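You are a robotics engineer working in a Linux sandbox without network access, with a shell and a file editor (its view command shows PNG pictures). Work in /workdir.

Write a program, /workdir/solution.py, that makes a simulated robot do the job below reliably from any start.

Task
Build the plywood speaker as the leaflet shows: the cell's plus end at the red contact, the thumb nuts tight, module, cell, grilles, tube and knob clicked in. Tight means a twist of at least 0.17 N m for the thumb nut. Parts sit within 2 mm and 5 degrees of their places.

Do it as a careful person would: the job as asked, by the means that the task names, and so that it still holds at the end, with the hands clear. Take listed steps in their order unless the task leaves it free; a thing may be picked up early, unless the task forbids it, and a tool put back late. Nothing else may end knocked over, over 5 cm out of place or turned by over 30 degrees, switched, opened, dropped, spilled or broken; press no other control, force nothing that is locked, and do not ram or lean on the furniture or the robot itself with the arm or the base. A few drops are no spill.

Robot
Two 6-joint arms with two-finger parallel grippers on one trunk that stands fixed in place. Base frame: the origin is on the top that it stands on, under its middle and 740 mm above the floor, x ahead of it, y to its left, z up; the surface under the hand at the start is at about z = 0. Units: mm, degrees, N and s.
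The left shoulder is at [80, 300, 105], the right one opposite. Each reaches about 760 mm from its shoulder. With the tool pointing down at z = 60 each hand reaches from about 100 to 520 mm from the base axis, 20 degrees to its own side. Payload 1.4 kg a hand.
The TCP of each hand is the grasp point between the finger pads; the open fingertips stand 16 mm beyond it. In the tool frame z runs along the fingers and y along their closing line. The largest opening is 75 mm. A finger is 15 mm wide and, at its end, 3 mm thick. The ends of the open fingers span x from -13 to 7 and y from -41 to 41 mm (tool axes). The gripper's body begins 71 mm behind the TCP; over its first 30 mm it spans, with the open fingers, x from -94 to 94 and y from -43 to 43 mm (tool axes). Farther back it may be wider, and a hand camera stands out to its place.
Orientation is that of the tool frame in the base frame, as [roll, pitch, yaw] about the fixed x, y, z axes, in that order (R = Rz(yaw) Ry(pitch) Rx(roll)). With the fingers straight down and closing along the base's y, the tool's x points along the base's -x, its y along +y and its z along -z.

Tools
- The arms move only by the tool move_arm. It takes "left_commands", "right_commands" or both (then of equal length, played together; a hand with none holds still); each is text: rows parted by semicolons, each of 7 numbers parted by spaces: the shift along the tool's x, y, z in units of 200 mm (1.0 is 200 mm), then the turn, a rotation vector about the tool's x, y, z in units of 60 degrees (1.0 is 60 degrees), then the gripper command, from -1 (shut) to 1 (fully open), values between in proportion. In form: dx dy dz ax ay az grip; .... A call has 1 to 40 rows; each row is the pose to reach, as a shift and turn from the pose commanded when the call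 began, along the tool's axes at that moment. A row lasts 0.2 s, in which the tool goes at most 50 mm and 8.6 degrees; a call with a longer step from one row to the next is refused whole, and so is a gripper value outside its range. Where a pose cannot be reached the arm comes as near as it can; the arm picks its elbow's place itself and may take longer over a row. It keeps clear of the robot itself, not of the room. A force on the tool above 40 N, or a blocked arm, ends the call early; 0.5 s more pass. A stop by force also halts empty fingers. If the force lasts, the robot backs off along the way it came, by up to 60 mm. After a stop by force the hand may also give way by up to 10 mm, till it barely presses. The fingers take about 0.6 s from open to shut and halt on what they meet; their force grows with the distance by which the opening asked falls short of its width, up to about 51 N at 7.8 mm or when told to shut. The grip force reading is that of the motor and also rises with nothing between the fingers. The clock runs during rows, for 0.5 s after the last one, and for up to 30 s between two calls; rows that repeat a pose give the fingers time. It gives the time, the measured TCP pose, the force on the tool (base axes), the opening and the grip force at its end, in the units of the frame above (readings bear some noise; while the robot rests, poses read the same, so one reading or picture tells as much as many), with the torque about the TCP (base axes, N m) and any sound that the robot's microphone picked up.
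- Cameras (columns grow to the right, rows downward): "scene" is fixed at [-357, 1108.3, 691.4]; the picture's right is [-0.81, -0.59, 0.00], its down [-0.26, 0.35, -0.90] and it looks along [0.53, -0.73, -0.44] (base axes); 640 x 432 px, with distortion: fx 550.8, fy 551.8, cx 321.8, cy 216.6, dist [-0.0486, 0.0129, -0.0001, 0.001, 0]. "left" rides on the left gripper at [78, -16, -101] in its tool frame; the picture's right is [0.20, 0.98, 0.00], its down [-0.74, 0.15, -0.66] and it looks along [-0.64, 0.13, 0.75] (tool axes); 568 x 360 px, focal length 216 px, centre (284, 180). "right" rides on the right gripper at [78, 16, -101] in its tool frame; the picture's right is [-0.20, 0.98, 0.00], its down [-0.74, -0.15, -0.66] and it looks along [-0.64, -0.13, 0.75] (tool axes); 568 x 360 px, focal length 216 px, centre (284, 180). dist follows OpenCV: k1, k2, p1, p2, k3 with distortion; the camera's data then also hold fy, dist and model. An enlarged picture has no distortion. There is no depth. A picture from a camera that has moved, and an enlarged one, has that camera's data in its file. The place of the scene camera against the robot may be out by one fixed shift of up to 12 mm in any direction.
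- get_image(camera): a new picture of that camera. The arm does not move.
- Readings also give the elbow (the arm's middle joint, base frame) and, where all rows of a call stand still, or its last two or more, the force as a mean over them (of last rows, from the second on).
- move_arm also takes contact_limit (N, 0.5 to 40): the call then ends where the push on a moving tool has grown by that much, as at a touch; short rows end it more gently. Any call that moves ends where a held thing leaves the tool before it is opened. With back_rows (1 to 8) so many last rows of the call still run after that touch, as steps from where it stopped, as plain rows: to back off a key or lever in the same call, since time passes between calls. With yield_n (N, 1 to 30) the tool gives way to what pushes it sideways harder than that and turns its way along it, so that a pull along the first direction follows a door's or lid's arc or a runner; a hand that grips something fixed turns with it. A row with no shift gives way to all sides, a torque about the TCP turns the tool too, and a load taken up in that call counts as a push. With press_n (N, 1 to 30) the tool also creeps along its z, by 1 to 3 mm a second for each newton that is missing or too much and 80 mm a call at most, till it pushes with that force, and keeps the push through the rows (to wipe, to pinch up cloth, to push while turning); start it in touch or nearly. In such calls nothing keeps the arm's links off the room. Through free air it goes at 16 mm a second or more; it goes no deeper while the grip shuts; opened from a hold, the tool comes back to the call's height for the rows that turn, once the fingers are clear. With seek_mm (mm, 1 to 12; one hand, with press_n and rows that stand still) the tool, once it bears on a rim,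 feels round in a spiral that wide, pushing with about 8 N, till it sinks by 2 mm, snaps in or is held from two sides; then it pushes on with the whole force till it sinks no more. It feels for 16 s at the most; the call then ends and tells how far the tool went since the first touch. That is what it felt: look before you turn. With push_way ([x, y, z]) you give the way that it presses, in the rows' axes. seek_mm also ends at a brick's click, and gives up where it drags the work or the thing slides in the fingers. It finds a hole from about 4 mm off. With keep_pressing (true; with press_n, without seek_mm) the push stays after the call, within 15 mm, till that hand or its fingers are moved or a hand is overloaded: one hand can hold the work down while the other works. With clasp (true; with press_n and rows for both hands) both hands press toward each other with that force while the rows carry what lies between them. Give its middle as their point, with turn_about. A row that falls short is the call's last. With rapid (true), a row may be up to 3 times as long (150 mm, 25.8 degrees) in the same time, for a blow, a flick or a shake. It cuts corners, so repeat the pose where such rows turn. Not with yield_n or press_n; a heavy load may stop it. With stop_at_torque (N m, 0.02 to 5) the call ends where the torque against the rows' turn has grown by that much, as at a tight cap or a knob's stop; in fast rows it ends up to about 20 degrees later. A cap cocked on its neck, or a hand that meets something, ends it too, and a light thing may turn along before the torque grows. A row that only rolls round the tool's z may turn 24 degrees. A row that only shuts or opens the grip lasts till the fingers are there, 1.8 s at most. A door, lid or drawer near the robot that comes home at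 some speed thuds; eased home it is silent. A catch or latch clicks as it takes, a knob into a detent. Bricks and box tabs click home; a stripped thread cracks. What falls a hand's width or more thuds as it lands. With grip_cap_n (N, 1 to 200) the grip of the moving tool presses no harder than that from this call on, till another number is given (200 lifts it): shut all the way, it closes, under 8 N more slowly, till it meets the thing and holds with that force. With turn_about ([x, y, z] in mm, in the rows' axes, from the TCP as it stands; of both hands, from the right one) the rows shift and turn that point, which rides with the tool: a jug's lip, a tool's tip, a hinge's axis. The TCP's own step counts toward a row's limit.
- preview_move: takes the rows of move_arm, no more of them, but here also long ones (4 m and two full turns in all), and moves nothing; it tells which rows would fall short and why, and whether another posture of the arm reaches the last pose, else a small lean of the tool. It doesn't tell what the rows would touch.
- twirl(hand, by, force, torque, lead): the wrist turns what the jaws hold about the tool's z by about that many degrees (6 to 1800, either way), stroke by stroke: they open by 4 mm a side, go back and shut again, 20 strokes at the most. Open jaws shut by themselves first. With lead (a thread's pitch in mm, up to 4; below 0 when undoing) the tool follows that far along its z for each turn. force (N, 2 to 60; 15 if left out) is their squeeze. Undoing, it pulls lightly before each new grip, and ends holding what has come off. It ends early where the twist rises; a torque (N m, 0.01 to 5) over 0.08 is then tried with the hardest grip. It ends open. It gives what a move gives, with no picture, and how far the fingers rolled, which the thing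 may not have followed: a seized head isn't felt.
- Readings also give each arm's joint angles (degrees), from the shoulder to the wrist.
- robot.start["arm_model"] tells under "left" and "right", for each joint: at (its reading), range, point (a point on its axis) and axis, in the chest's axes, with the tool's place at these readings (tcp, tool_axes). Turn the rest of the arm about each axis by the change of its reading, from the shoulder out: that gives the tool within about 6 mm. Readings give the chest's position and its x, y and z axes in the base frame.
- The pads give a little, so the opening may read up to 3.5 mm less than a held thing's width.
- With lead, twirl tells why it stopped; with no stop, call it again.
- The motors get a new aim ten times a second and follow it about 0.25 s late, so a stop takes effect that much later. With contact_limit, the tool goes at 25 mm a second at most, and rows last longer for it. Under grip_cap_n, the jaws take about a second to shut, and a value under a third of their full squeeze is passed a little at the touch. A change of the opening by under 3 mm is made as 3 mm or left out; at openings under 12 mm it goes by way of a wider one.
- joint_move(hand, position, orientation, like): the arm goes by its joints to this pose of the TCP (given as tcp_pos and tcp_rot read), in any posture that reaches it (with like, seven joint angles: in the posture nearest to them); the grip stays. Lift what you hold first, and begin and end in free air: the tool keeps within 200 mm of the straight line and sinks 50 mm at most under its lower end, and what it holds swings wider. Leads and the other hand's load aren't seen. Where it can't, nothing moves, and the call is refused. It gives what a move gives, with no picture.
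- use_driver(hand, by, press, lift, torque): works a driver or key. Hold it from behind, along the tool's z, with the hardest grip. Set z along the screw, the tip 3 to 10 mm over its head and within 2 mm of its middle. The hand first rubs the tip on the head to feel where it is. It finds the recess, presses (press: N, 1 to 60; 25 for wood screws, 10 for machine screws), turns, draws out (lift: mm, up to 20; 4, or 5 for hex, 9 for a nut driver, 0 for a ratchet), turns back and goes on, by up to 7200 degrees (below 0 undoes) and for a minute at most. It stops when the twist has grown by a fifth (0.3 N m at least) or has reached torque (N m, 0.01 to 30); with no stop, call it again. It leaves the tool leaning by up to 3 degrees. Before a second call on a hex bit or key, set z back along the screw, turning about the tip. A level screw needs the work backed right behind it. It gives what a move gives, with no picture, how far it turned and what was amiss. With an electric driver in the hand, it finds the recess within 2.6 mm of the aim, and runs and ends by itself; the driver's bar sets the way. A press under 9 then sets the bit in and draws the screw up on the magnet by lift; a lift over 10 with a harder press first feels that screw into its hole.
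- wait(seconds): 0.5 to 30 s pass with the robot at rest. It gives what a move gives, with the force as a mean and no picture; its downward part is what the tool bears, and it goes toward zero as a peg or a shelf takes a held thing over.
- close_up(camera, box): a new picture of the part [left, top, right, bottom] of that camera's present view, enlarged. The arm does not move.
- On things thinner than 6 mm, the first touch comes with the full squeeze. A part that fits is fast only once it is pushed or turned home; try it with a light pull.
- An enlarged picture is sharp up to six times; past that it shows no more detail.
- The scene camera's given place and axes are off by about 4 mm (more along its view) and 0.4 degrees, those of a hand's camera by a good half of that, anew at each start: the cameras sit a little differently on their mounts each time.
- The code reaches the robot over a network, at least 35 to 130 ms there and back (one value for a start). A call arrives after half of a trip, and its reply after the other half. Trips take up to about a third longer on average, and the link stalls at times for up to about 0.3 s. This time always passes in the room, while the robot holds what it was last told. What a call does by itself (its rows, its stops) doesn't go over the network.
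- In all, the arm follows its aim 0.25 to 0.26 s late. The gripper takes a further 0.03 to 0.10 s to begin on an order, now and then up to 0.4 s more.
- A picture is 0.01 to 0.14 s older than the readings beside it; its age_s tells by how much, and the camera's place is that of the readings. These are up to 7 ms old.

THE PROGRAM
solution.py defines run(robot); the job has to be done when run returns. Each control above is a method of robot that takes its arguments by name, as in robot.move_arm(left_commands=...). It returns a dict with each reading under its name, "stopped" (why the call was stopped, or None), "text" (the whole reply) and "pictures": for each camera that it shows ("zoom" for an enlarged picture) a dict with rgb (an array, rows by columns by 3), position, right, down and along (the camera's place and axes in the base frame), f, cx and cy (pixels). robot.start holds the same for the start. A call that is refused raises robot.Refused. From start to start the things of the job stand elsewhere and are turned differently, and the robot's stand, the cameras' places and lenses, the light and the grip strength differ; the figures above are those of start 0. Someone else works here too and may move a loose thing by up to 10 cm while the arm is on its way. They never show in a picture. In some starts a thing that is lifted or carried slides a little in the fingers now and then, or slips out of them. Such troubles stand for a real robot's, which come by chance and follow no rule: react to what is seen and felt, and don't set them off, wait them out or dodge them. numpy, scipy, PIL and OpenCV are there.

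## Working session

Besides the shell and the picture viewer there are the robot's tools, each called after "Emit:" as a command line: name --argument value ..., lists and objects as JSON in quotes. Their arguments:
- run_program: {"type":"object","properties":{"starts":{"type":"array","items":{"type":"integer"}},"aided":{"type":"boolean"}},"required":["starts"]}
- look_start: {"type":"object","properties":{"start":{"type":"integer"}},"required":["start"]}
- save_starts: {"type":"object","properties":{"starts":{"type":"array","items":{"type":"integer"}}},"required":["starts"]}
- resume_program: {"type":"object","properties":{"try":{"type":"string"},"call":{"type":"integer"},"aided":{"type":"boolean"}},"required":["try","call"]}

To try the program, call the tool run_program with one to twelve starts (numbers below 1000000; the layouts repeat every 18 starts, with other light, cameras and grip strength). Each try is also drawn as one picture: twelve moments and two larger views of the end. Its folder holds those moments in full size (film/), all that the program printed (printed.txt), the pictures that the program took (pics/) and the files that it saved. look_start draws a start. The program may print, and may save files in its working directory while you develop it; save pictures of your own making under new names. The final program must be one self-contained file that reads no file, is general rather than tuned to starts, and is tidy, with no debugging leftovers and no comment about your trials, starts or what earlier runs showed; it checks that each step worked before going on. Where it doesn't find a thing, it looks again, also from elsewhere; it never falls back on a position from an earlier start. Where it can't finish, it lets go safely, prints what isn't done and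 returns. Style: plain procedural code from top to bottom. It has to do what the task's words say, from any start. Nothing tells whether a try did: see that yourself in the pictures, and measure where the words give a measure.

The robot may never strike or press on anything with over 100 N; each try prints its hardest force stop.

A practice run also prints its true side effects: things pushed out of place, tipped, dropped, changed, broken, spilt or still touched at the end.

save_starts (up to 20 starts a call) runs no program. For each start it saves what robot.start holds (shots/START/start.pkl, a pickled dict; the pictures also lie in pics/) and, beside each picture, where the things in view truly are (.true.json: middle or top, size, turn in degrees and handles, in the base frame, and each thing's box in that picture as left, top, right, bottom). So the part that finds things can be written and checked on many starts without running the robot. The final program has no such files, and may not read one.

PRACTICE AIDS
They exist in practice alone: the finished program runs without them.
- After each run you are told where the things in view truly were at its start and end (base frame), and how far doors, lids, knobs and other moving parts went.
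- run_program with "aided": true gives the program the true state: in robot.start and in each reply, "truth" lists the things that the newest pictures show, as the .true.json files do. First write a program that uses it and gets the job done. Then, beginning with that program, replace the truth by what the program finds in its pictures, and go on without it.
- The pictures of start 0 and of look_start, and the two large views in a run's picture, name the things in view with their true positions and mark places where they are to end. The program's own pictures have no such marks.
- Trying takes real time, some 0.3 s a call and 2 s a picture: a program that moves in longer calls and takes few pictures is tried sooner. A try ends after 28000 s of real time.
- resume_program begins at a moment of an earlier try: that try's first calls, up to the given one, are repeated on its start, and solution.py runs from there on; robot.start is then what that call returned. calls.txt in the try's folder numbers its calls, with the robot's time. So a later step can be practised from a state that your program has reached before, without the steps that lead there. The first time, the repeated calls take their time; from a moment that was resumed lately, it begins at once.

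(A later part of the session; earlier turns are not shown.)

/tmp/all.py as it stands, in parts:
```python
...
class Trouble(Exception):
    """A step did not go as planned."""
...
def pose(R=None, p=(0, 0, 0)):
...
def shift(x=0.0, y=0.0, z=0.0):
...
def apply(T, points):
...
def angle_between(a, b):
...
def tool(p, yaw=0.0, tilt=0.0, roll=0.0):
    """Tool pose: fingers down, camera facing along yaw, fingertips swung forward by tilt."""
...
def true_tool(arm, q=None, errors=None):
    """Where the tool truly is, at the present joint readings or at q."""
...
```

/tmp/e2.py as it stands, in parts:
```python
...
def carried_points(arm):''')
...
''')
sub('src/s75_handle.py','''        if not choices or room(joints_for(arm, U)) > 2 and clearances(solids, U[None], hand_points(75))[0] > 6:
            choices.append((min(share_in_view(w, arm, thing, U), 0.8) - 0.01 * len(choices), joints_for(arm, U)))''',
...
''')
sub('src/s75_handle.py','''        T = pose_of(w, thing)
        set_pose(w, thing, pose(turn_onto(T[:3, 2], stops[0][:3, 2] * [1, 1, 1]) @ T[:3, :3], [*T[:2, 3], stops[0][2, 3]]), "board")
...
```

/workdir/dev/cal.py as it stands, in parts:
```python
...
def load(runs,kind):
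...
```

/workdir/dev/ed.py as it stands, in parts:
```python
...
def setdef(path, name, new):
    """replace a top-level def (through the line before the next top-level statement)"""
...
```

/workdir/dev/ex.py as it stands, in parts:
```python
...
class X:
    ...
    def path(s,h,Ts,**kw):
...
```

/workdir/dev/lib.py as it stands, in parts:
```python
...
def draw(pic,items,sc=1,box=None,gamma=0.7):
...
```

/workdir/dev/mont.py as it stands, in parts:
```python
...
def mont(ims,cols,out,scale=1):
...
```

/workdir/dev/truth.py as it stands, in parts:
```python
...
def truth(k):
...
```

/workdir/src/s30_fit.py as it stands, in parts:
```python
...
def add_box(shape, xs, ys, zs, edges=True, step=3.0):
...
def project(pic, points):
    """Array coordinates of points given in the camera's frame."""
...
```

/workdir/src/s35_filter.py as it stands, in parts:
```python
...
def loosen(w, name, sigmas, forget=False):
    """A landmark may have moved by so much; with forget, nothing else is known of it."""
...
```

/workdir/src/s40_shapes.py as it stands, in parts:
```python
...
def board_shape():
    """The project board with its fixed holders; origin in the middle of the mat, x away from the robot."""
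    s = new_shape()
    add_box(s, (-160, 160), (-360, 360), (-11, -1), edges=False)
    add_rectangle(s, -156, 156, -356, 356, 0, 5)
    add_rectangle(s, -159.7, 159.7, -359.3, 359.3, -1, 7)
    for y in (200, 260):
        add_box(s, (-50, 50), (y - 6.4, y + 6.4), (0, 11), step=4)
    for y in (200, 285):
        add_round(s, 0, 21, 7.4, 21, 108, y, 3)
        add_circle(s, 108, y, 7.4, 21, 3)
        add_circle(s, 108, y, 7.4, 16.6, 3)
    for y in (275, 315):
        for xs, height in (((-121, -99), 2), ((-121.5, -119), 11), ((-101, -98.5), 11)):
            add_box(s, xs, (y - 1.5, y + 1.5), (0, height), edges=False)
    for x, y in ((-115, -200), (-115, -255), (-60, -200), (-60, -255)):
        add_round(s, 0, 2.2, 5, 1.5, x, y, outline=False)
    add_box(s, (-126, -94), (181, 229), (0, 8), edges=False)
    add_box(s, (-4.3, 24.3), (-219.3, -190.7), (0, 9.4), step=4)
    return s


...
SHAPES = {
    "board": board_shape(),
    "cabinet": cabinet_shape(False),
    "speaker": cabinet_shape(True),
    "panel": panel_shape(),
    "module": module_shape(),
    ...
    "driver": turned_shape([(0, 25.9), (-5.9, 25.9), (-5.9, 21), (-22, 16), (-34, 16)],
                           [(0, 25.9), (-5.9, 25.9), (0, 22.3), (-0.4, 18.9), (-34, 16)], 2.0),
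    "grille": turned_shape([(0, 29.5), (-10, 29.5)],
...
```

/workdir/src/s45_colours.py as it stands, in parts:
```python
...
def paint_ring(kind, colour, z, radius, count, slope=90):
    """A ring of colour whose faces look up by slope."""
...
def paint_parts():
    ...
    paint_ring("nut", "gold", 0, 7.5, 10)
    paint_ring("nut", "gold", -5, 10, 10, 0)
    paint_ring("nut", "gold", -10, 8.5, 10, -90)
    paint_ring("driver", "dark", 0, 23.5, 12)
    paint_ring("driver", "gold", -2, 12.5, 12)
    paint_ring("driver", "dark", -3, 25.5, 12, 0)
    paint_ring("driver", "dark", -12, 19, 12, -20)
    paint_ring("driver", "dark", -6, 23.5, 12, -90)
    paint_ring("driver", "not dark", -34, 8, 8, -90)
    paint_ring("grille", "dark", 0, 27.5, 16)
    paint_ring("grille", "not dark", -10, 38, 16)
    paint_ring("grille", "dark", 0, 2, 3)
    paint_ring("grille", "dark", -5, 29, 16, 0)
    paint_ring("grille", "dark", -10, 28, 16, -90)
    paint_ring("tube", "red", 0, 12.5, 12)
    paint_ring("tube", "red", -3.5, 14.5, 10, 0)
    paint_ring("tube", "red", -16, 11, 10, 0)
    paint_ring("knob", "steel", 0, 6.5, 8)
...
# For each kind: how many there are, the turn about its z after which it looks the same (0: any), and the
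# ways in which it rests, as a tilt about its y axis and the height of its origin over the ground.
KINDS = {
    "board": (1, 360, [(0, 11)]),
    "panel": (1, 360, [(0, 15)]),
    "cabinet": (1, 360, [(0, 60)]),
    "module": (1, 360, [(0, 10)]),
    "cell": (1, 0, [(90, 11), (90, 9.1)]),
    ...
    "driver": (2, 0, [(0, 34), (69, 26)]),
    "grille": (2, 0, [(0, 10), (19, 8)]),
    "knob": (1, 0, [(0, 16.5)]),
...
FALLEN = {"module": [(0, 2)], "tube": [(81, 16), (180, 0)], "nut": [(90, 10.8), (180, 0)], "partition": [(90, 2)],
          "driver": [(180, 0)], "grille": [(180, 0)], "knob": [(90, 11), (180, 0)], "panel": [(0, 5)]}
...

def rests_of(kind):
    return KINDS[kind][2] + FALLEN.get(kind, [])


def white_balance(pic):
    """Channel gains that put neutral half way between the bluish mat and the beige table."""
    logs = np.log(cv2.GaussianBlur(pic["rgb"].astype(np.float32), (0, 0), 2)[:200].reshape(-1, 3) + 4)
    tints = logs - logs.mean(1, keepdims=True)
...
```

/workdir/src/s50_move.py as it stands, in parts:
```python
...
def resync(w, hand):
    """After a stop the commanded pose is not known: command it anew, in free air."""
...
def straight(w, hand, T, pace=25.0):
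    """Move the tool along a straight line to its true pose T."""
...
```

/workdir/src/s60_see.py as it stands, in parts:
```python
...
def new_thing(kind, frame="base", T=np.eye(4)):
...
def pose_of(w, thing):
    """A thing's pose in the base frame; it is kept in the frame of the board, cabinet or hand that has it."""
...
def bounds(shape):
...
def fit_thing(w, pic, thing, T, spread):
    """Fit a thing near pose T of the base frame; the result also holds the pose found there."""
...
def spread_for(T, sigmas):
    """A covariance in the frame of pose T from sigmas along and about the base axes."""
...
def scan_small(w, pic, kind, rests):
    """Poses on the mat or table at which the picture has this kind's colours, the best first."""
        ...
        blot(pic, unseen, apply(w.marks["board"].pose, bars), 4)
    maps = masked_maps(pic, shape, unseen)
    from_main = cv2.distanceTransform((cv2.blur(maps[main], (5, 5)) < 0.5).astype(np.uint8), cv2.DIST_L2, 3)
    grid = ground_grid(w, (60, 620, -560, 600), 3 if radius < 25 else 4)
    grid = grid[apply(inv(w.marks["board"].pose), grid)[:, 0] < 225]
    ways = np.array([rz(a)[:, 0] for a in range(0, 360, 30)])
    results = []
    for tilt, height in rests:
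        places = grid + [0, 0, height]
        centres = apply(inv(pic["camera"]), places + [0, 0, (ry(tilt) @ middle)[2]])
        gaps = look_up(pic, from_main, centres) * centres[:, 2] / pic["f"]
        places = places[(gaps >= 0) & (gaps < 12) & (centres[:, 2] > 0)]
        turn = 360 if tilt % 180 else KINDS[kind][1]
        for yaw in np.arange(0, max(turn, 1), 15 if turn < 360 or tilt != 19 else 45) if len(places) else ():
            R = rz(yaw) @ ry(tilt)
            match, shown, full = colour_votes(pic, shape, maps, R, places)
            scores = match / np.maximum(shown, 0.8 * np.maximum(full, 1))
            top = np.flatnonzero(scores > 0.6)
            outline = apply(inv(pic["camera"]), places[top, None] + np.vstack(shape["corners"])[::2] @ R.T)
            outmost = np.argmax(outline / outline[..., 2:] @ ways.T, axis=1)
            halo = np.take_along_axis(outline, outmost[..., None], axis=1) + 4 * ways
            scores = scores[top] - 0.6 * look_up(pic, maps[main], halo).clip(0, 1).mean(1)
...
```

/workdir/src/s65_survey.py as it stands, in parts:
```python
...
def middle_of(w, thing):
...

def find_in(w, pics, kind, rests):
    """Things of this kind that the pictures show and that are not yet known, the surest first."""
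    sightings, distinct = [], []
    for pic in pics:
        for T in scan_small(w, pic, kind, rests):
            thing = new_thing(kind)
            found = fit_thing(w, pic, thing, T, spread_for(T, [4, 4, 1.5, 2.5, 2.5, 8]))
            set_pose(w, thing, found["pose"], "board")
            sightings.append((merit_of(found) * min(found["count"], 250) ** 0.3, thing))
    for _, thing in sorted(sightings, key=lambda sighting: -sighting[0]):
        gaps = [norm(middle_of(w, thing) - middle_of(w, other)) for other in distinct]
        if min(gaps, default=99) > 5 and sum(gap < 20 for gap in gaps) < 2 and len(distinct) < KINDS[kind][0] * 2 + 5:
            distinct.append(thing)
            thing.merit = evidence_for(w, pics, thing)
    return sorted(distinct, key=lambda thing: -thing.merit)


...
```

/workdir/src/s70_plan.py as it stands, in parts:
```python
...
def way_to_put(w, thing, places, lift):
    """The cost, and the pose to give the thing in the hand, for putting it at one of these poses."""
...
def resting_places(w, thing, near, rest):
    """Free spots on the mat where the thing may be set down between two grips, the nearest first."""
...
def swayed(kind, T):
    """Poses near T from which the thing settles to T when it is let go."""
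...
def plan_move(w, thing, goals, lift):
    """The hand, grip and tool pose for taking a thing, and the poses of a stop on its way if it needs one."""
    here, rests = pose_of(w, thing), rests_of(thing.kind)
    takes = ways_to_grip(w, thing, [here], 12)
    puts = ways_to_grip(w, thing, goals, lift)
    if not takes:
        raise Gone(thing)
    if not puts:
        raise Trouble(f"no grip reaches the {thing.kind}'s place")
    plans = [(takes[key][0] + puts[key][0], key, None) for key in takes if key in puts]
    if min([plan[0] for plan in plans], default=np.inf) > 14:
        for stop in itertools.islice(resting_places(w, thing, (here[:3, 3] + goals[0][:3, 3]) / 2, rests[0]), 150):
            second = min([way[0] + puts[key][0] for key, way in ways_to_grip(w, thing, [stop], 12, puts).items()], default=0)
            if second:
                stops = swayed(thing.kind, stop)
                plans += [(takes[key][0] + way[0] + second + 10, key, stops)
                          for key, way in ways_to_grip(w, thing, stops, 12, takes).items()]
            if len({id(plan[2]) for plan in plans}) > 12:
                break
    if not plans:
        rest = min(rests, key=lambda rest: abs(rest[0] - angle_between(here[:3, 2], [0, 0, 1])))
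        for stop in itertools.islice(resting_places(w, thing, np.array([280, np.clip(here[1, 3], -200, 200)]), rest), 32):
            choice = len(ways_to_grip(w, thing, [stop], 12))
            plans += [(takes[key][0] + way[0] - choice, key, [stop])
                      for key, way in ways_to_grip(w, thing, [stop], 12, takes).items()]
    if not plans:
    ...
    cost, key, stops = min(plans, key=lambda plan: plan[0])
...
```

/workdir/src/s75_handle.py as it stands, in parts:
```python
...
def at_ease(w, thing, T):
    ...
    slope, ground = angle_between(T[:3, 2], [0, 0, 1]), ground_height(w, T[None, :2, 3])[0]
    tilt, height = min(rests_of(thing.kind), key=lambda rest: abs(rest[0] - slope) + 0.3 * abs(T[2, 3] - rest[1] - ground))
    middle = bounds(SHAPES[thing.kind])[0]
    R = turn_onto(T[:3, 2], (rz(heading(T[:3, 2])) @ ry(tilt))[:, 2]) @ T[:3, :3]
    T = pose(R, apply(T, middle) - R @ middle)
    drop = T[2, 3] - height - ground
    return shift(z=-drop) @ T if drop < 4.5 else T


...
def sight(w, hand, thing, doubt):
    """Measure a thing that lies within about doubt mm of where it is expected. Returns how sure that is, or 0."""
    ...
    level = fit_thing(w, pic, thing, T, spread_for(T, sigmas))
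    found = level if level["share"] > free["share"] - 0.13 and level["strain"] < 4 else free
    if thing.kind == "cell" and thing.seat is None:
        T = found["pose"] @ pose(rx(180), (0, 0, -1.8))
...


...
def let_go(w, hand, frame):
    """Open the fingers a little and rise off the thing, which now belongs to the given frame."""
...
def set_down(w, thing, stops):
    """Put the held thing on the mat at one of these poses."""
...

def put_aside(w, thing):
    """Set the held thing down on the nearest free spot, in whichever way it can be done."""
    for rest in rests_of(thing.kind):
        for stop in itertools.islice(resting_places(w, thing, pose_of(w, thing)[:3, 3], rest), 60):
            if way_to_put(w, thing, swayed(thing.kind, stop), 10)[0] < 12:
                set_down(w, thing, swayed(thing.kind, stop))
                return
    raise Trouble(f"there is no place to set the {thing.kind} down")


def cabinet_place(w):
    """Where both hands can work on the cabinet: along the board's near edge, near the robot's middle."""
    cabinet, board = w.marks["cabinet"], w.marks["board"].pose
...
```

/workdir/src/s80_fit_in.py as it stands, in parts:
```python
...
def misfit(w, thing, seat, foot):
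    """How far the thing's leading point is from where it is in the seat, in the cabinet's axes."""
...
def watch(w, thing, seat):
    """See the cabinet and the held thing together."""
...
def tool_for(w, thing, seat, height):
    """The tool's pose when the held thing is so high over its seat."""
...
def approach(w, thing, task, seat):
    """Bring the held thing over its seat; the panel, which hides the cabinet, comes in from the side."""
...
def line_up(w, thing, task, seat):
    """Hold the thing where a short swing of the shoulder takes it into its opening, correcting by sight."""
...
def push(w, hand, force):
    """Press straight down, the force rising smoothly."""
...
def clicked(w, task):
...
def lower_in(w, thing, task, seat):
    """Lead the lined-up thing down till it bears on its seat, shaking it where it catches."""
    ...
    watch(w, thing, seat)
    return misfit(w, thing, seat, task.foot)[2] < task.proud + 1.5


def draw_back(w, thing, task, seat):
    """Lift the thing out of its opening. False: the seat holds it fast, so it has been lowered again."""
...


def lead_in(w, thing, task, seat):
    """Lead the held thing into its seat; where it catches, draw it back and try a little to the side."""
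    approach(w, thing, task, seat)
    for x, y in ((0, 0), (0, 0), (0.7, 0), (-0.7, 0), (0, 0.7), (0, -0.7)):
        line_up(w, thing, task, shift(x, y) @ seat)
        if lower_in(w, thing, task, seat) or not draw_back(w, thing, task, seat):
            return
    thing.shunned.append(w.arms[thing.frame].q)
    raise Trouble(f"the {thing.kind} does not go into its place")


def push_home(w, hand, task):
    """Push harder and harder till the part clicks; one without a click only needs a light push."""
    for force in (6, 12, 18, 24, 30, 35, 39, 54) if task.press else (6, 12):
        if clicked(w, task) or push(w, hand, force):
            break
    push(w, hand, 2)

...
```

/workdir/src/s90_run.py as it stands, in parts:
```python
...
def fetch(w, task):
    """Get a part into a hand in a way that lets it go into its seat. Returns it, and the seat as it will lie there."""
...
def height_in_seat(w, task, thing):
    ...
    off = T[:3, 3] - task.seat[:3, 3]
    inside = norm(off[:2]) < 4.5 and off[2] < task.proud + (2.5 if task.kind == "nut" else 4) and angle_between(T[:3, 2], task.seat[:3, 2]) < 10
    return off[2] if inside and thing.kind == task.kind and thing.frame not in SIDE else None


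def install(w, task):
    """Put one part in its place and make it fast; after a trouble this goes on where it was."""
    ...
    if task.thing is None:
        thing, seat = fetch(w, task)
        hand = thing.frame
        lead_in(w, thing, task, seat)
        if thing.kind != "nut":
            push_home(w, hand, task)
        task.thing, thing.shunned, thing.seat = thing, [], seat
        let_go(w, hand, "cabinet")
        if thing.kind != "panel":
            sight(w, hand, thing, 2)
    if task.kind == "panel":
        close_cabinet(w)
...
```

```bash
cd /workdir; python3 - <<'EOF'
s=open('/tmp/e2.py').read()
s=s[:s.rindex("sub('src/s75_handle.py','''        T = pose_of(w, thing)")]
open('/tmp/e2.py','w').write(s)
EOF
python3 /tmp/e2.py; cat > /tmp/e3.py <<'EOF'
import sys; sys.path.insert(0,'dev'); from ed import *
setdef('src/s75_handle.py','put_aside','''def put_aside(w, thing):
    """Set the held thing down on the nearest free spot: in a way in which it rests, or else as it is held."""
    here, depth = pose_of(w, thing)[:3, 3], carried_points(w.arms[thing.frame])[:, 2].max()
    for as_held, rest in itertools.product((False, True), rests_of(thing.kind)):
        for stop in itertools.islice(resting_places(w, thing, here, rest), 40):
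            spot = np.r_[stop[:2, 3], w.marks["board"].pose[2, 3] + depth + 1]
            stops = [stop] + [tool(spot, yaw) @ thing.pose for yaw in range(0, 360, 45)] if as_held else swayed(thing.kind, stop)
            if way_to_put(w, thing, stops, 10)[0] < 12 + 12 * as_held:
                set_down(w, thing, stops)
                return
    raise Trouble(f"there is no place to set the {thing.kind} down")
''')
sub('src/s75_handle.py','''    found = level if level["share"] > free["share"] - 0.13 and level["strain"] < 4 else free
''','''    sunk = thing.seat is None and free["pose"][2, 3] < T[2, 3] - 1.5
    found = level if level["share"] > free["share"] - 0.13 - 0.15 * sunk and level["strain"] < 4 else free
''')
sub('src/s80_fit_in.py','''    return misfit(w, thing, seat, task.foot)[2] < task.proud + 1.5
''','''    return misfit(w, thing, seat, task.foot)[2] < task.proud + min(0.4 * (task.entry - task.proud), 4)
''')
setdef('src/s80_fit_in.py','draw_back','''def held_fast(w, hand):
    """Try the held thing with a light pull; where it does not come, the hand goes back."""
    arm = w.arms[hand]
    if not arm.sure:
        resync(w, hand)
    before = true_tool(arm)
    straight(w, hand, shift(z=7) @ before)
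    if true_tool(arm)[2, 3] - before[2, 3] > 3.2:
        return False
    straight(w, hand, before)
    loosen(w, "cabinet", [2, 2, 0.3, 0.2, 0.2, 1.5])
    return True
''')
setdef('src/s80_fit_in.py','lead_in','''def lead_in(w, thing, task, seat):
    """Lead the held thing into its seat; where it catches, draw it back and try a little to the side."""
    hand = thing.frame
    approach(w, thing, task, seat)
    for n, (x, y) in enumerate(((0, 0), (0, 0), (0.7, 0), (-0.7, 0), (0, 0.7), (0, -0.7))):
        line_up(w, thing, task, shift(x, y) @ seat)
        if lower_in(w, thing, task, seat):
            return
        if n and task.press and misfit(w, thing, seat, task.foot)[2] < task.proud + 4.5:
            push_home(w, hand, task, 24)
        if clicked(w, task) or held_fast(w, hand):
            return
        straight(w, hand, tool_for(w, thing, seat, task.entry + task.clear + 2))
        watch(w, thing, seat)
    thing.shunned.append(w.arms[hand].q)
    raise Trouble(f"the {thing.kind} does not go into its place")
''')
setdef('src/s80_fit_in.py','push_home','''def push_home(w, hand, task, most=54):
    """Push harder and harder till the part clicks; one without a click only needs a light push."""
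    for force in (6, 12, 18, 24, 30, 35, 39, 54) if task.press else (6, 12):
        if clicked(w, task) or force > most or push(w, hand, force):
            break
    push(w, hand, 2)
''')
sub('src/s90_run.py','''        thing, seat = fetch(w, task)
        hand = thing.frame
        lead_in(w, thing, task, seat)
        if thing.kind != "nut":
            push_home(w, hand, task)
        task.thing, thing.shunned, thing.seat = thing, [], seat
        let_go(w, hand, "cabinet")
        if thing.kind != "panel":
            sight(w, hand, thing, 2)
''','''        put_in(w, task)
''')
sub('src/s90_run.py','''def install(w, task):''','''def put_in(w, task):
    """Fetch a part, put it into its seat and let go. A nut that its stud has caught is never pulled away."""
    thing, seat = fetch(w, task)
    hand = thing.frame
    try:
        lead_in(w, thing, task, seat)
    except Trouble:
        if thing.kind != "nut" or not held_fast(w, hand):
            raise
    if thing.kind != "nut":
        push_home(w, hand, task)
    task.thing, thing.shunned, thing.seat = thing, [], seat
    let_go(w, hand, "cabinet")
    if thing.kind == "nut":
        thing.pose = shift(z=task.proud) @ seat
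    if thing.kind != "panel":
        sight(w, hand, thing, 2)


def install(w, task):''')
sub('src/s90_run.py','''    inside = norm(off[:2]) < 4.5 and off[2] < task.proud + (2.5 if task.kind == "nut" else 4) and angle_between(T[:3, 2], task.seat[:3, 2]) < 10
''','''    inside = norm(off[:2]) < 4.5 and off[2] < task.proud + 4.5 and angle_between(T[:3, 2], task.seat[:3, 2]) < 10
''')
sub('src/s40_shapes.py','''add_box(s, xs, (y - 1.5, y + 1.5), (0, height), edges=False)''','''add_box(s, xs, (y - 2.5, y + 2.5), (0, height), edges=False)''')
EOF
python3 /tmp/e3.py; export OMP_NUM_THREADS=1; cd dev; (python3 t_plan.py 0 1 2 3 6 7 8 9 11 > /tmp/p1.txt 2>&1 &  python3 t_plan.py 12 13 14 15 16 17 4 5 10 > /tmp/p2.txt 2>&1; wait); cat /tmp/p1.txt /tmp/p2.txt; cat t_sv.py
```

```text
0 (240,88) caL1 ceL6 moL1 paL2 paL1 paL3 nuL5 nuR11* nuL6 nuR1 drL3 drL25* grR4 grR13 tuL5 knR4  4s
1 (190,8) caL0 ceL33* moL6 paL3 paL2 paR3 nuR5 nuR5 nuR12 nuR0 drL4 drL1 grR1 grR4 tuR2 knR1  15s
2 (190,13) caR0 ceL4 moL1 paL3 paL2 paL3 nuR5 nuR9 nuR6 nuR0 drL4 drL24* grR1 grR4 tuR2 knR1  4s
3 (240,6) caR0 ceL16* moL6 paL5 paL2 paR5 nuR5 nuR8 nuR0 nuR0 drL6 drL0* grR1 grR7 tuR3 knR2  16s
6 (240,-42) caR1 ceL13* moL6 paL5 paL3 paR3 nuR3 nuR5 nuR0 nuR0 drL14* drL21* grR1 grR3 tuR2 knR1  11s
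7 (240,8) caL12* ceL2 moL6 paL4 paL2 paR5 nuR6 nuR8 nuR0 nuR0 drL5 drL1 grR1 grR7 tuR3 knR2  3s
8 (190,28) caL14* ceL7 moL1 paL3 paL1 paL2 nuR9 nuR10 nuR0 nuR0 drL3 drL1 grR1 grR6 tuR3  4s
9 (240,38) caL1 ceL15 moL1 paL3 paL2 paL3 nuR8 nuR12 nuR7 nuR1 drL4 drL2 grR1 grR7 tuR4 knR2  9s
11 (240,8) caR0 ceL6 moL6 paL4 paL2 paR5 nuR6 nuR8 nuR0 nuR0 drL5 drL1 grR1 grR5 tuR3 knR2  3s
12 (240,13) caL2 ceL6 moL1 paL4 paL2 paL4 nuR5 nuR10 nuR0 nuR0 drL5 drL25* grR1 grR5 tuR3 knR2  3s
13 (190,23) caR0 ceL4 moL1 paL3 paL2 paL3 nuR8 nuR9 nuR0 nuR0 drL4 drL1 grR1 grR4 tuR3 knR2  3s
14 (240,8) caL4 ceL13* moL6 paL4 paL2 paR5 nuR5 nuR8 nuR0 nuR0 drL5 drL3 grR1 grR4 tuR3 knR2  7s
15 (190,23) caR0 ceL34 moL1 paL3 paL2 paL3 nuR10 nuR9 nuR0 nuR1 drL4 drL1 grR1 grR6 tuR3 knR2  8s
16 (240,8) caR1 ceL2 moL6 paL4 paL2 paR5 nuR5 nuR8 nuR0 nuR0 drL5 drL3 grR1 grR4 tuR3 knR2  3s
17 (190,8) caL1 ceL4 moL1 paL3 paL2 paL3 nuR5 nuR5 nuR1 nuR0 drL4 drL1 grR1 grR4 tuR2 knR1  3s
4 (240,8) caR0 ceL2 moL6 paL4 paL2 paR5 nuR6 nuR8 nuR0 nuR0 drL5 drL1 grR1 grR4 tuR3 knR2  3s
5 (240,63) caL1 ceL3 moL1 paL3 paL1 paL3 nuL2 nuL8 nuR0 nuR1 drL4 drL2 grR2 grR7 tuR4 knR3  3s
10 (190,28) caL0 moL1 paL3 paL1 paL2 nuR9 nuL8 nuR6 nuR0 drL3 drL1 grR1 grR5 tuR3 knR2  2s
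# full offline survey on runs/017 views
from lib import *
from truth import truth
import sys
for a in sys.argv[1:]:
    k=int(a); w,views=pickle.load(open(sorted(glob.glob(f'/workdir/runs/*_start{k}/views.pkl'))[-1],'rb')); TR=truth(k); t0=time.time()
    study_views(w,views); w.surveyed=True; t1=time.time()
    B=[t for t in TR if t['kind']=='board'][0]; org=np.r_[B['centre'][:2],11]; s=''
    for n in('cabinet','panel'):
        t=[t for t in TR if t['kind']==n][0]; T=inv(w.marks['board'].pose)@w.marks[n].pose
        s+=' %s %.0f/%.0f'%(n[:3],norm((T[:3,3]+org-t['centre'])[:2]),wrap(heading(T[:3,0])-t['yaw']))
    pics=[p for v in views for p in v.pics[1:]]; ALL=[]
    for kinds in (SMALL_KINDS[:5],SMALL_KINDS[5:]):
        S=[th for kind in kinds for th in find_in(w,pics,kind,KINDS[kind][2])]; adopt(w,S); ALL+=S
    for kind in SMALL_KINDS:
        out=[]; rej=0; tr=[t for t in TR if t['kind']==kind]
        for th in [t for t in ALL if t.kind==kind]:
            c=apply(th.pose,bounds(SHAPES[kind])[0]); ok=any(th is t for t in w.things)
            d=min([norm(c+org-t['centre']) for t in tr],default=-1)
            if ok or (not rej and not overlaps(w,th) and th.merit>-.3): out.append('%s%.0f:%.1f'%('('*(not ok),d,th.merit)); rej+=not ok
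        s+=' %s%s %s%s|'%(kind[:3],'?'*(KINDS[kind][0]-len(tr)),' '.join(out),' MISS'*(KINDS[kind][0]-sum(t.kind==kind for t in w.things)))
    print(k,'%.0f+%.0fs'%(t1-t0,time.time()-t1),s,flush=True)
    for v in views:
      for p in v.pics:
        for x in('tones','distances','colours'): p.pop(x,0)
    pickle.dump((w,views),open(f'/tmp/ws{k}.pkl','wb'))
```

```bash
cd /workdir/dev; export OMP_NUM_THREADS=1; head -12 truth.py; cat show2.py | head -20; (timeout 500 python3 t_sv.py 30 19 21 24 > /tmp/p1.txt 2>&1 &  timeout 500 python3 t_sv.py 25 26 32 33 > /tmp/p2.txt 2>&1; wait); cat /tmp/p1.txt /tmp/p2.txt
```

```text
import json,numpy as np
NAME={'speaker cabinet':'cabinet','speaker front panel':'panel','partition':'partition','loudspeaker driver':'driver','amplifier module':'module','rechargeable cell':'cell','thumb nut':'nut','grille':'grille','round knob':'knob','bass tube':'tube','project board':'board'}
def truth(k):
    out=[]
    for c in('scene','left','right'):
        for t in json.load(open(f'/workdir/shots/{k%18}/pics/000_{c}.true.json'))['things']:
            if t['name'] in NAME and not any(o['kind']==NAME[t['name']] and np.abs(np.subtract(o['centre'],t['centre'])).max()<3 for o in out): out.append(dict(t,kind=NAME[t['name']]))
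    if not any(o['kind']=='board' for o in out):
        p=[o for o in out if o['kind']=='panel'][0]; out.append(dict(p,kind='board',centre=[p['centre'][0]-70,p['centre'][1],12]))
    return out
if __name__=='__main__':
    for k in range(18):
from show import *
ims=[]
for a in sys.argv[1:]:
    k,kind,n,cm=a.split(':'); k=int(k)
    w,views=pickle.load(open(f'/tmp/ws{k}.pkl','rb')); TR=truth(k); B=[t for t in TR if t['kind']=='board'][0]; org=np.r_[B['centre'][:2],11]
    pics=[p for v in views for p in v.pics[1:]]; row=[]
    ts=[t for t in TR if t['kind']==kind]
    if n=='m': ts=[t for t in ts if min([norm(apply(th.pose,bounds(SHAPES[kind])[0])+org-t['centre']) for th in w.things if th.kind==kind],default=99)>12]
    else: ts=[ts[int(n)]]
    for t in ts:
      row=[]
      for p in pics:
        c=apply(w.marks['board'].pose,np.array(t['centre'])-org)
        for m in (None,cm): row.append(crop_at(p,c,cm=m,r=50,out=110))
      row=[r for r in row if r is not None][:10]; ims+=row+[np.zeros((110,110,3),np.uint8)]*(10-len(row))
mont(ims,10,'/workdir/v/a.png')
30 16+84s  cab 1/0 pan 0/-0 mod? -1:0.6| cel 2:0.9| tub 0:1.1| nut 1:2.1 1:1.2 1:1.1 1:0.6| par 1:1.1 1:1.0| dri 0:1.1 (313:0.0 MISS| gri 1:1.4 0:0.9 (570:-0.3| kno 0:1.0|
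19 16+80s  cab 1/0 pan 0/-0 mod 1:0.7| cel 3:0.5 (27:0.4| tub 0:0.6| nut 1:0.9 1:0.5 (1:-0.0 MISS MISS| par 0:1.4 0:0.9| dri 0:1.0 1:0.8 (504:-0.1| gri 0:1.5 1:1.3| kno 0:1.0|
21 15+77s  cab 1/0 pan 0/0 mod 1:0.9| cel 1:1.0| tub 2:0.4| nut 2:0.8 1:0.6 2:0.5 1:0.2| par 1:1.1 1:0.6| dri 0:0.9 1:0.5| gri 1:1.1 16:0.3| kno 2:1.1|
24 14+72s  cab 0/0 pan 0/-0 mod 1:0.8| cel 1:0.6| tub 1:1.5| nut 1:1.0 1:0.8 1:0.6 1:0.3| par 1:0.9 11:0.7| dri 0:0.4 (358:0.0 MISS| gri 1:1.1 3:0.7 (159:0.2| kno 1:0.9|
25 16+89s  cab 0/1 pan 0/0 mod? -1:0.6| cel 1:0.9| tub 1:0.8| nut 2:1.1 1:0.9 1:0.7 1:0.1| par 1:1.2 1:0.9| dri 0:1.1 1:1.0 (503:-0.1| gri 0:1.3 14:0.5 (405:-0.2| kno 6:1.3|
26 16+80s  cab 1/-0 pan 0/0 mod 1:0.6| cel 2:0.8| tub 1:1.1| nut 4:1.2 1:0.6 6:0.5 1:0.5| par 0:0.9 0:0.9| dri 0:1.3 1:0.9 (427:-0.1| gri 1:1.4 1:0.7| kno? -1:1.0 (-1:-0.2|
32 16+80s  cab 1/0 pan 0/0 mod 1:1.1| cel 2:0.8| tub 1:0.6| nut 1:1.3 1:1.0 1:0.9 1:0.6 (565:-0.2| par 2:1.2 4:0.8| dri 0:1.3 0:0.3 (500:-0.2| gri 0:1.0 0:1.0| kno 0:1.1|
33 14+82s  cab 1/0 pan 0/0 mod 1:0.3| cel 3:0.7| tub? -1:1.1| nut? 1:1.1 1:1.0 1:0.6 59:0.5| par 4:1.1 0:0.9| dri 0:1.2 0:0.7 (418:-0.0| gri 0:1.5 15:0.7| kno 1:1.6|
```

```bash
cd /workdir/dev; export OMP_NUM_THREADS=1; python3 - <<'EOF'
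from lib import *
from truth import truth
for k in range(18):
    TR=truth(k); B=[t for t in TR if t['kind']=='board'][0]['centre']
    print(k,B[:2],[(t['kind'][:3],list(np.round(np.subtract(t['centre'],[B[0],B[1],0])).astype(int).tolist()),t['tilt']) for t in TR if (t['kind'] in('grille','driver') and t['tilt']>3) or t['kind']=='cell'])
for k in (21,25,33):
    w,_=pickle.load(open(f'/tmp/ws{k}.pkl','rb'))
    print(k,[(np.round(apply(t.pose,[0,0,-5])+[0,0,11]).tolist(),round(angle_between(t.pose[:3,2],[0,0,1]))) for t in w.things if t.kind=='grille'])
EOF
python3 show2.py 30:driver:m:dark 24:driver:m:dark 21:grille:m:dark 33:grille:m:dark
```

```text
0 [340.0, 123.0] [('dri', [126, 400, 21], 69), ('cel', [-110, 295, 22], 0)]
1 [290.0, -27.0] [('cel', [-147, 306, 20], 0)]
2 [290.0, 23.0] [('dri', [115, 396, 20], 70), ('cel', [-110, 295, 22], 0)]
3 [340.0, -29.0] [('dri', [148, 398, 21], 69), ('cel', [-149, 298, 20], 0), ('gri', [168, -329, 14], 19)]
4 [340.0, -27.0] [('cel', [-110, 295, 22], 0)]
5 [340.0, 73.0] [('cel', [-110, 295, 22], 0)]
6 [340.0, -77.0] [('dri', [193, 357, 20], 68), ('cel', [-113, 307, 20], 0)]
7 [340.0, -27.0] [('cel', [-148, 289, 20], 0), ('gri', [167, -306, 14], 18)]
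8 [290.0, 23.0] [('cel', [-102, 257, 20], 0), ('gri', [163, -308, 15], 21)]
9 [340.0, 73.0] [('cel', [-97, 299, 21], 2)]
10 [290.0, 23.0] []
11 [340.0, -27.0] [('cel', [-92, 292, 21], 2)]
12 [340.0, 23.0] [('dri', [200, 348, 20], 68), ('cel', [-109, 334, 20], 0)]
13 [290.0, 23.0] [('cel', [-110, 295, 22], 0)]
14 [340.0, -27.0] [('cel', [-131, 347, 20], 0)]
15 [290.0, 23.0] [('cel', [-142, 288, 20], 0), ('gri', [169, -322, 13], 17)]
16 [340.0, -27.0] [('cel', [-110, 295, 22], 0)]
17 [290.0, 23.0] [('cel', [-110, 295, 22], 0)]
21 [([96.0, -183.0, 16.0], 0), ([175.0, -338.0, 3.0], 19)]
25 [([100.0, -205.0, 16.0], 0), ([175.0, -307.0, 3.0], 19)]
33 [([121.0, -213.0, 16.0], 0), ([178.0, -329.0, 3.0], 19)]
```

View /workdir/v/a.png

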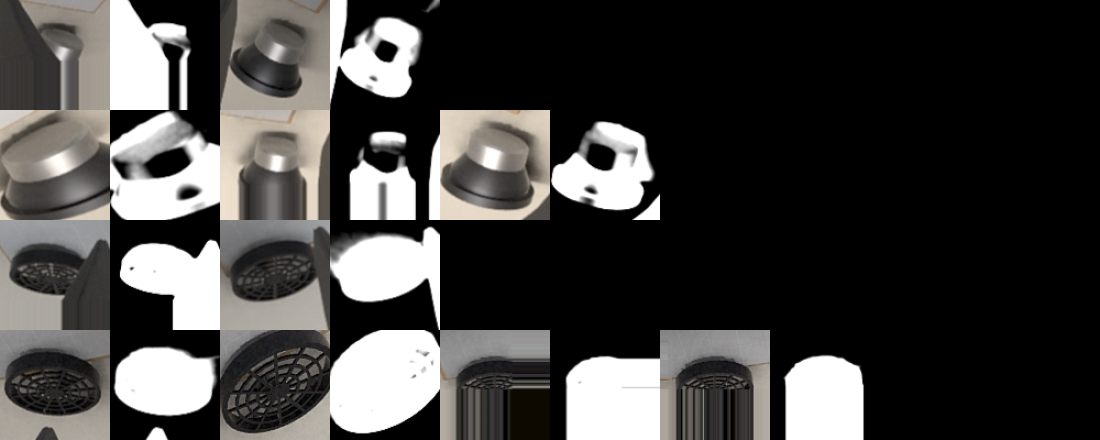

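```bash
cd /workdir; cat > /tmp/e4.py <<'EOF'
import sys; sys.path.insert(0,'dev'); from ed import *
sub('src/s45_colours.py','[(0, 10), (19, 8)]','[(0, 10), (LEANING, 18.5)]')
sub('src/s45_colours.py','''# ways in which it rests, as a tilt about its y axis and the height of its origin over the ground.
''','''# ways in which it rests, as a tilt about its y axis and the height of its origin over the ground. A thing
# that leans on the board's edge has the table as its ground.
LEANING = 19
''')
sub('src/s45_colours.py','''def rests_of(kind):
    return KINDS[kind][2] + FALLEN.get(kind, [])
''','''def rests_of(kind):
    return KINDS[kind][2] + FALLEN.get(kind, [])


def level_rests(kind):
    return [rest for rest in rests_of(kind) if rest[0] != LEANING]
''')
sub('src/s60_see.py','''        places = grid + [0, 0, height]
''','''        places = grid * [1, 1, tilt != LEANING] + [0, 0, height]
''')
sub('src/s60_see.py','tilt != 19 else 45','tilt != LEANING else 45')
sub('src/s75_handle.py','''    tilt, height = min(rests_of(thing.kind), key=lambda rest: abs(rest[0] - slope) + 0.3 * abs(T[2, 3] - rest[1] - ground))
''','''    rests = [(tilt, height + ground * (tilt != LEANING)) for tilt, height in rests_of(thing.kind)]
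    tilt, height = min(rests, key=lambda rest: abs(rest[0] - slope) + 0.3 * abs(T[2, 3] - rest[1]))
''')
sub('src/s75_handle.py','drop = T[2, 3] - height - ground','drop = T[2, 3] - height')
sub('src/s75_handle.py','itertools.product((False, True), rests_of(thing.kind))','itertools.product((False, True), level_rests(thing.kind))')
sub('src/s70_plan.py','here, rests = pose_of(w, thing), rests_of(thing.kind)','here, rests = pose_of(w, thing), level_rests(thing.kind)')
EOF
python3 /tmp/e4.py; cd dev; export OMP_NUM_THREADS=1; cat > t_dr.py <<'EOF'
from lib import *
from truth import truth
import lib
ims=[]
for a in sys.argv[1:]:
    k=int(a); w,views=pickle.load(open(f'/tmp/ws{k}.pkl','rb')); TR=truth(k); B=[t for t in TR if t['kind']=='board'][0]; org=np.r_[B['centre'][:2],11]
    t=[t for t in TR if t['kind']=='driver' and t['tilt']>30][0]; c=apply(w.marks['board'].pose,np.array(t['centre'])-org)
    w.things=[x for x in w.things if not(x.kind=='driver' and norm(middle_of(w,x)-c)<30)]
    for n,p in enumerate([p for v in views for p in v.pics[1:]]):
        s=apply(inv(p['camera']),c); uv=project(p,s)
        if s[2]<0 or not(20<uv[0]<548 and 20<uv[1]<340): continue
        Ts=scan_small(w,p,'driver',KINDS['driver'][2]); near=[T for T in Ts if norm(apply(T,[0,0,-17])-c)<20]
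        print(k,n,len(Ts),end=' ')
        for T in near:
            f=fit_thing(w,p,new_thing('driver'),T,spread_for(T,[4,4,1.5,2.5,2.5,8])); print('[%.0f e%.2f c%.2f n%d s%.1f d%.0f]'%(angle_between(T[:3,2],[0,0,1]),f['share'],f['colour'],f['count'],f['strain'],norm(apply(f['pose'],[0,0,-17])-c)),end=' ')
            im=draw(p,[(SHAPES['driver'],f['T'],[])]); u,v=uv.astype(int); ims.append(cv2.copyMakeBorder(im,90,90,90,90,0)[v:v+180,u:u+180])
        print()
from mont import mont; mont(ims[:12],6,'/workdir/v/a.png')
EOF
python3 t_dr.py 30 24
```

```text
Traceback (most recent call last):
  File "/workdir/dev/t_dr.py", line 5, in <module>
    for a in sys.argv[1:]:
             ^^^
NameError: name 'sys' is not defined. Did you forget to import 'sys'?
```

```bash
cd /workdir/dev; export OMP_NUM_THREADS=1; sed -i 's/^import lib$/import lib,sys/' t_dr.py; python3 t_dr.py 30 24
```

```text
30 6 7 [69 e0.45 c0.86 n57 s2.6 d9] [69 e0.47 c0.72 n113 s3.3 d5] 
24 3 8 [69 e0.34 c0.85 n60 s2.9 d18] [69 e0.37 c0.54 n77 s2.9 d18] 
24 6 6 [69 e0.46 c0.61 n74 s3.2 d7] 
```

```bash
cd /workdir/dev; export OMP_NUM_THREADS=1; grep -E "fit#.*driver|FOUND|PLAN driver" ../runs/040_start24/log.txt | cut -c1-100 | head -24 | awk 'NR<=24' | cut -c1-75 | paste - - 
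```

```text
[61]  fit#7 driver z3.6 e0.49 c0.67 n73 s3.9 d (0.7 -0.3 -0.3) (-0.4 -14.6 	[61]  fit#8 driver z3.6 e0.37 c0.87 n29 s2.7 d (-4.9 4.0 0.3) (0.3 -0.0 -0.
[63]  fit#12 driver z3.6 e0.27 c0.55 n30 s3.3 d (4.7 -2.5 -2.7) (-1.1 -5.1 	[63]  fit#13 driver z3.6 e0.30 c0.51 n30 s1.7 d (-1.6 -3.3 -0.4) (-0.0 -0.2
[65]  fit#17 driver z3.6 e0.30 c0.74 n46 s1.6 d (-0.7 -2.1 0.4) (-2.3 -4.9 	[65]  fit#18 driver z3.6 e0.29 c0.82 n44 s1.1 d (-0.3 2.1 0.2) (0.1 0.3 0.0
[72]  fit#23 driver z3.6 e0.71 c0.87 n132 s0.1 d (-0.3 -0.0 -0.0) (-0.2 0.2	[72]  fit#24 driver z3.6 e0.69 c0.86 n128 s2.7 d (-2.3 -3.4 -0.8) (0.3 -0.6
[74]  fit#27 driver z3.6 e0.42 c1.00 n132 s3.9 d (0.0 5.0 4.1) (-6.3 -8.8 4	[74]  fit#28 driver z3.6 e0.33 c0.62 n61 s2.6 d (6.1 0.2 0.4) (-0.1 0.0 0.3
[76]  fit#31 driver z3.6 e0.21 c0.44 n65 s3.4 d (-0.7 2.2 2.0) (-1.9 6.2 -1	[76]  fit#32 driver z3.6 e0.17 c0.51 n40 s2.4 d (-4.6 -2.2 -0.5) (0.4 -0.3 
[76] FOUND driver (544.9 281.8 25.2) tilt 68 merit 0.60	[485] PLAN driver (441 121 45) left cost 13.4 lean 0 stop (333 -44 45) t=58
[489] fit#335 driver z3.2 e0.69 c1.00 n173 s0.2 d (-0.5 0.6 -0.2) (-0.5 -0.	[489] fit#336 driver z3.2 e0.69 c1.00 n174 s0.7 d (-0.0 0.2 -0.0) (-0.3 -0.
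[492] fit#339 driver z3.6 e0.65 c1.00 n164 s0.3 d (-0.1 -0.3 -0.1) (-0.0 -0	[492] fit#340 driver z3.6 e0.65 c1.00 n164 s0.6 d (-0.0 0.1 -0.1) (-0.3 -0.
[497]  fit#341 driver z3.3 e0.58 c1.00 n140 s1.0 d (0.1 0.1 -0.4) (-0.4 -0.	[497]  fit#342 driver z3.3 e0.58 c1.00 n142 s0.3 d (0.1 -0.1 -0.6) (-0.6 -0
[500]  fit#345 driver z3.3 e0.56 c0.99 n136 s1.4 d (-0.1 0.1 -0.5) (0.6 -0.	[500]  fit#346 driver z3.3 e0.56 c0.99 n136 s0.4 d (0.0 0.1 -0.7) (0.8 -0.3
[507] fit#349 driver z3.1 e0.69 c0.95 n173 s0.3 d (-0.5 -0.8 -0.3) (0.4 -0.	[507] fit#350 driver z3.1 e0.67 c0.94 n175 s0.7 d (-0.2 -0.2 -0.1) (0.2 -0.
```

```bash
cd /workdir/dev; export OMP_NUM_THREADS=1; python3 - <<'EOF'
from lib import *
from mont import mont
ims=[]
for n in (23,27):
    d=pickle.load(open(f'/workdir/runs/040_start24/dbg/{n:03d}.pkl','rb')); p=dict(d['pic'],rgb=cv2.imdecode(d['jpg'],1))
    uv=project(p,apply(d['T'],[0,0,-17])).astype(int)
    for items in ([],[(SHAPES['driver'],d['T'],[])]):
        im=draw(p,items); im=cv2.copyMakeBorder(im,130,130,130,130,0)[uv[1]:uv[1]+260,uv[0]:uv[0]+260]; ims.append(np.clip(im*1.5,0,255).astype(np.uint8))
mont(ims,4,'/workdir/v/a.png')
EOF
```

```text
(no output)
```

View /workdir/v/a.png

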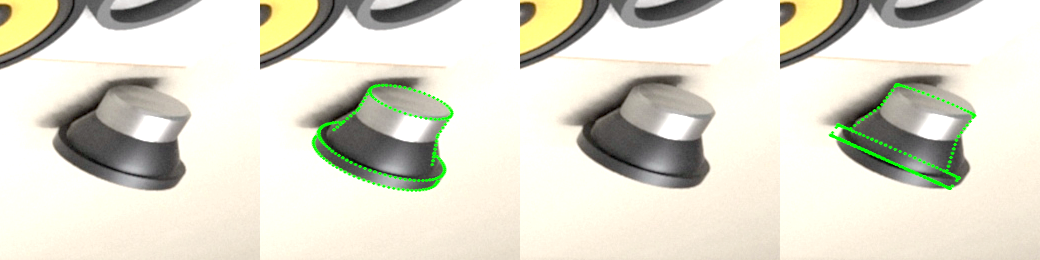

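```bash
cd /workdir; cat > /tmp/e5.py <<'EOF'
import sys; sys.path.insert(0,'dev'); from ed import *
sub('src/s40_shapes.py','(-0.4, 18.9), (-34, 16)]','(-0.4, 18.9), (-22, 16), (-34, 16)]')
sub('src/s65_survey.py','''            thing = new_thing(kind)
            found = fit_thing(w, pic, thing, T, spread_for(T, [4, 4, 1.5, 2.5, 2.5, 8]))
''','''            thing = new_thing(kind)
            found = max((fit_thing(w, pic, thing, U, spread_for(U, [4, 4, 1.5, 2.5, 2.5, 8])) for U in headings(kind, T)), key=merit_of)
''')
sub('src/s65_survey.py','''def find_in(w, pics, kind, rests):''','''def headings(kind, T):
    """Pose T and, for a squat thing on its side, whose colours hardly tell which way it points, turns of it."""
    middle = apply(T, bounds(SHAPES[kind])[0])
    squat = kind not in ("cell", "partition") and abs(T[2, 2]) < 0.7
    return [pose(rz(a), middle) @ shift(*-middle) @ T for a in ((0, -18, 18, -36, 36) if squat else (0,))]


def find_in(w, pics, kind, rests):''')
sub('src/s45_colours.py','''    paint_ring("driver", "not dark", -34, 8, 8, -90)
''','''    paint_ring("driver", "dark", -18, 17, 12, -20)
    paint_ring("driver", "not dark", -34, 8, 5, -90)
''')
sub('dev/t_dr.py',"f=fit_thing(w,p,new_thing('driver'),T,spread_for(T,[4,4,1.5,2.5,2.5,8]));","f=max((fit_thing(w,p,new_thing('driver'),U,spread_for(U,[4,4,1.5,2.5,2.5,8])) for U in headings('driver',T)),key=merit_of);")
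EOF
python3 /tmp/e5.py; cd dev;  export OMP_NUM_THREADS=1; python3 t_dr.py 30 24; (timeout 500 python3 t_sv.py 30 21 > /tmp/p1.txt 2>&1 &  timeout 500 python3 t_sv.py 24 33 > /tmp/p2.txt 2>&1; wait); cat /tmp/p1.txt /tmp/p2.txt | sed 's/cab.*| dri/dri/'
```

```text
30 6 5 [69 e0.41 c0.86 n105 s1.1 d8] [69 e0.57 c0.77 n105 s5.0 d5] [69 e0.72 c0.83 n134 s3.4 d3] 
24 3 3 [69 e0.34 c0.80 n68 s3.6 d18] [69 e0.71 c0.81 n117 s3.8 d1] [69 e0.71 c0.84 n120 s3.3 d5] 
24 6 6 [69 e0.42 c0.88 n84 s3.1 d18] [69 e0.77 c0.82 n159 s3.4 d0] [69 e0.47 c0.82 n83 s3.7 d8] [69 e0.77 c0.84 n161 s3.7 d4] 
30 15+166s  dri 0:1.1 (3:-0.0 MISS| gri 1:1.4 0:0.9 (566:-0.3| kno 0:1.0|
21 16+147s  dri 0:1.0 2:0.6 (395:-0.2| gri 1:1.1 1:0.3 (11:-0.2| kno 2:1.1|
24 16+149s  dri 0:0.4 3:0.3| gri 1:1.1 3:0.7 (146:0.6| kno 1:0.9|
33 16+169s  dri 0:1.2 0:0.7 (421:0.1| gri 0:1.5 1:1.0 (8:0.1| kno 1:1.6|
```

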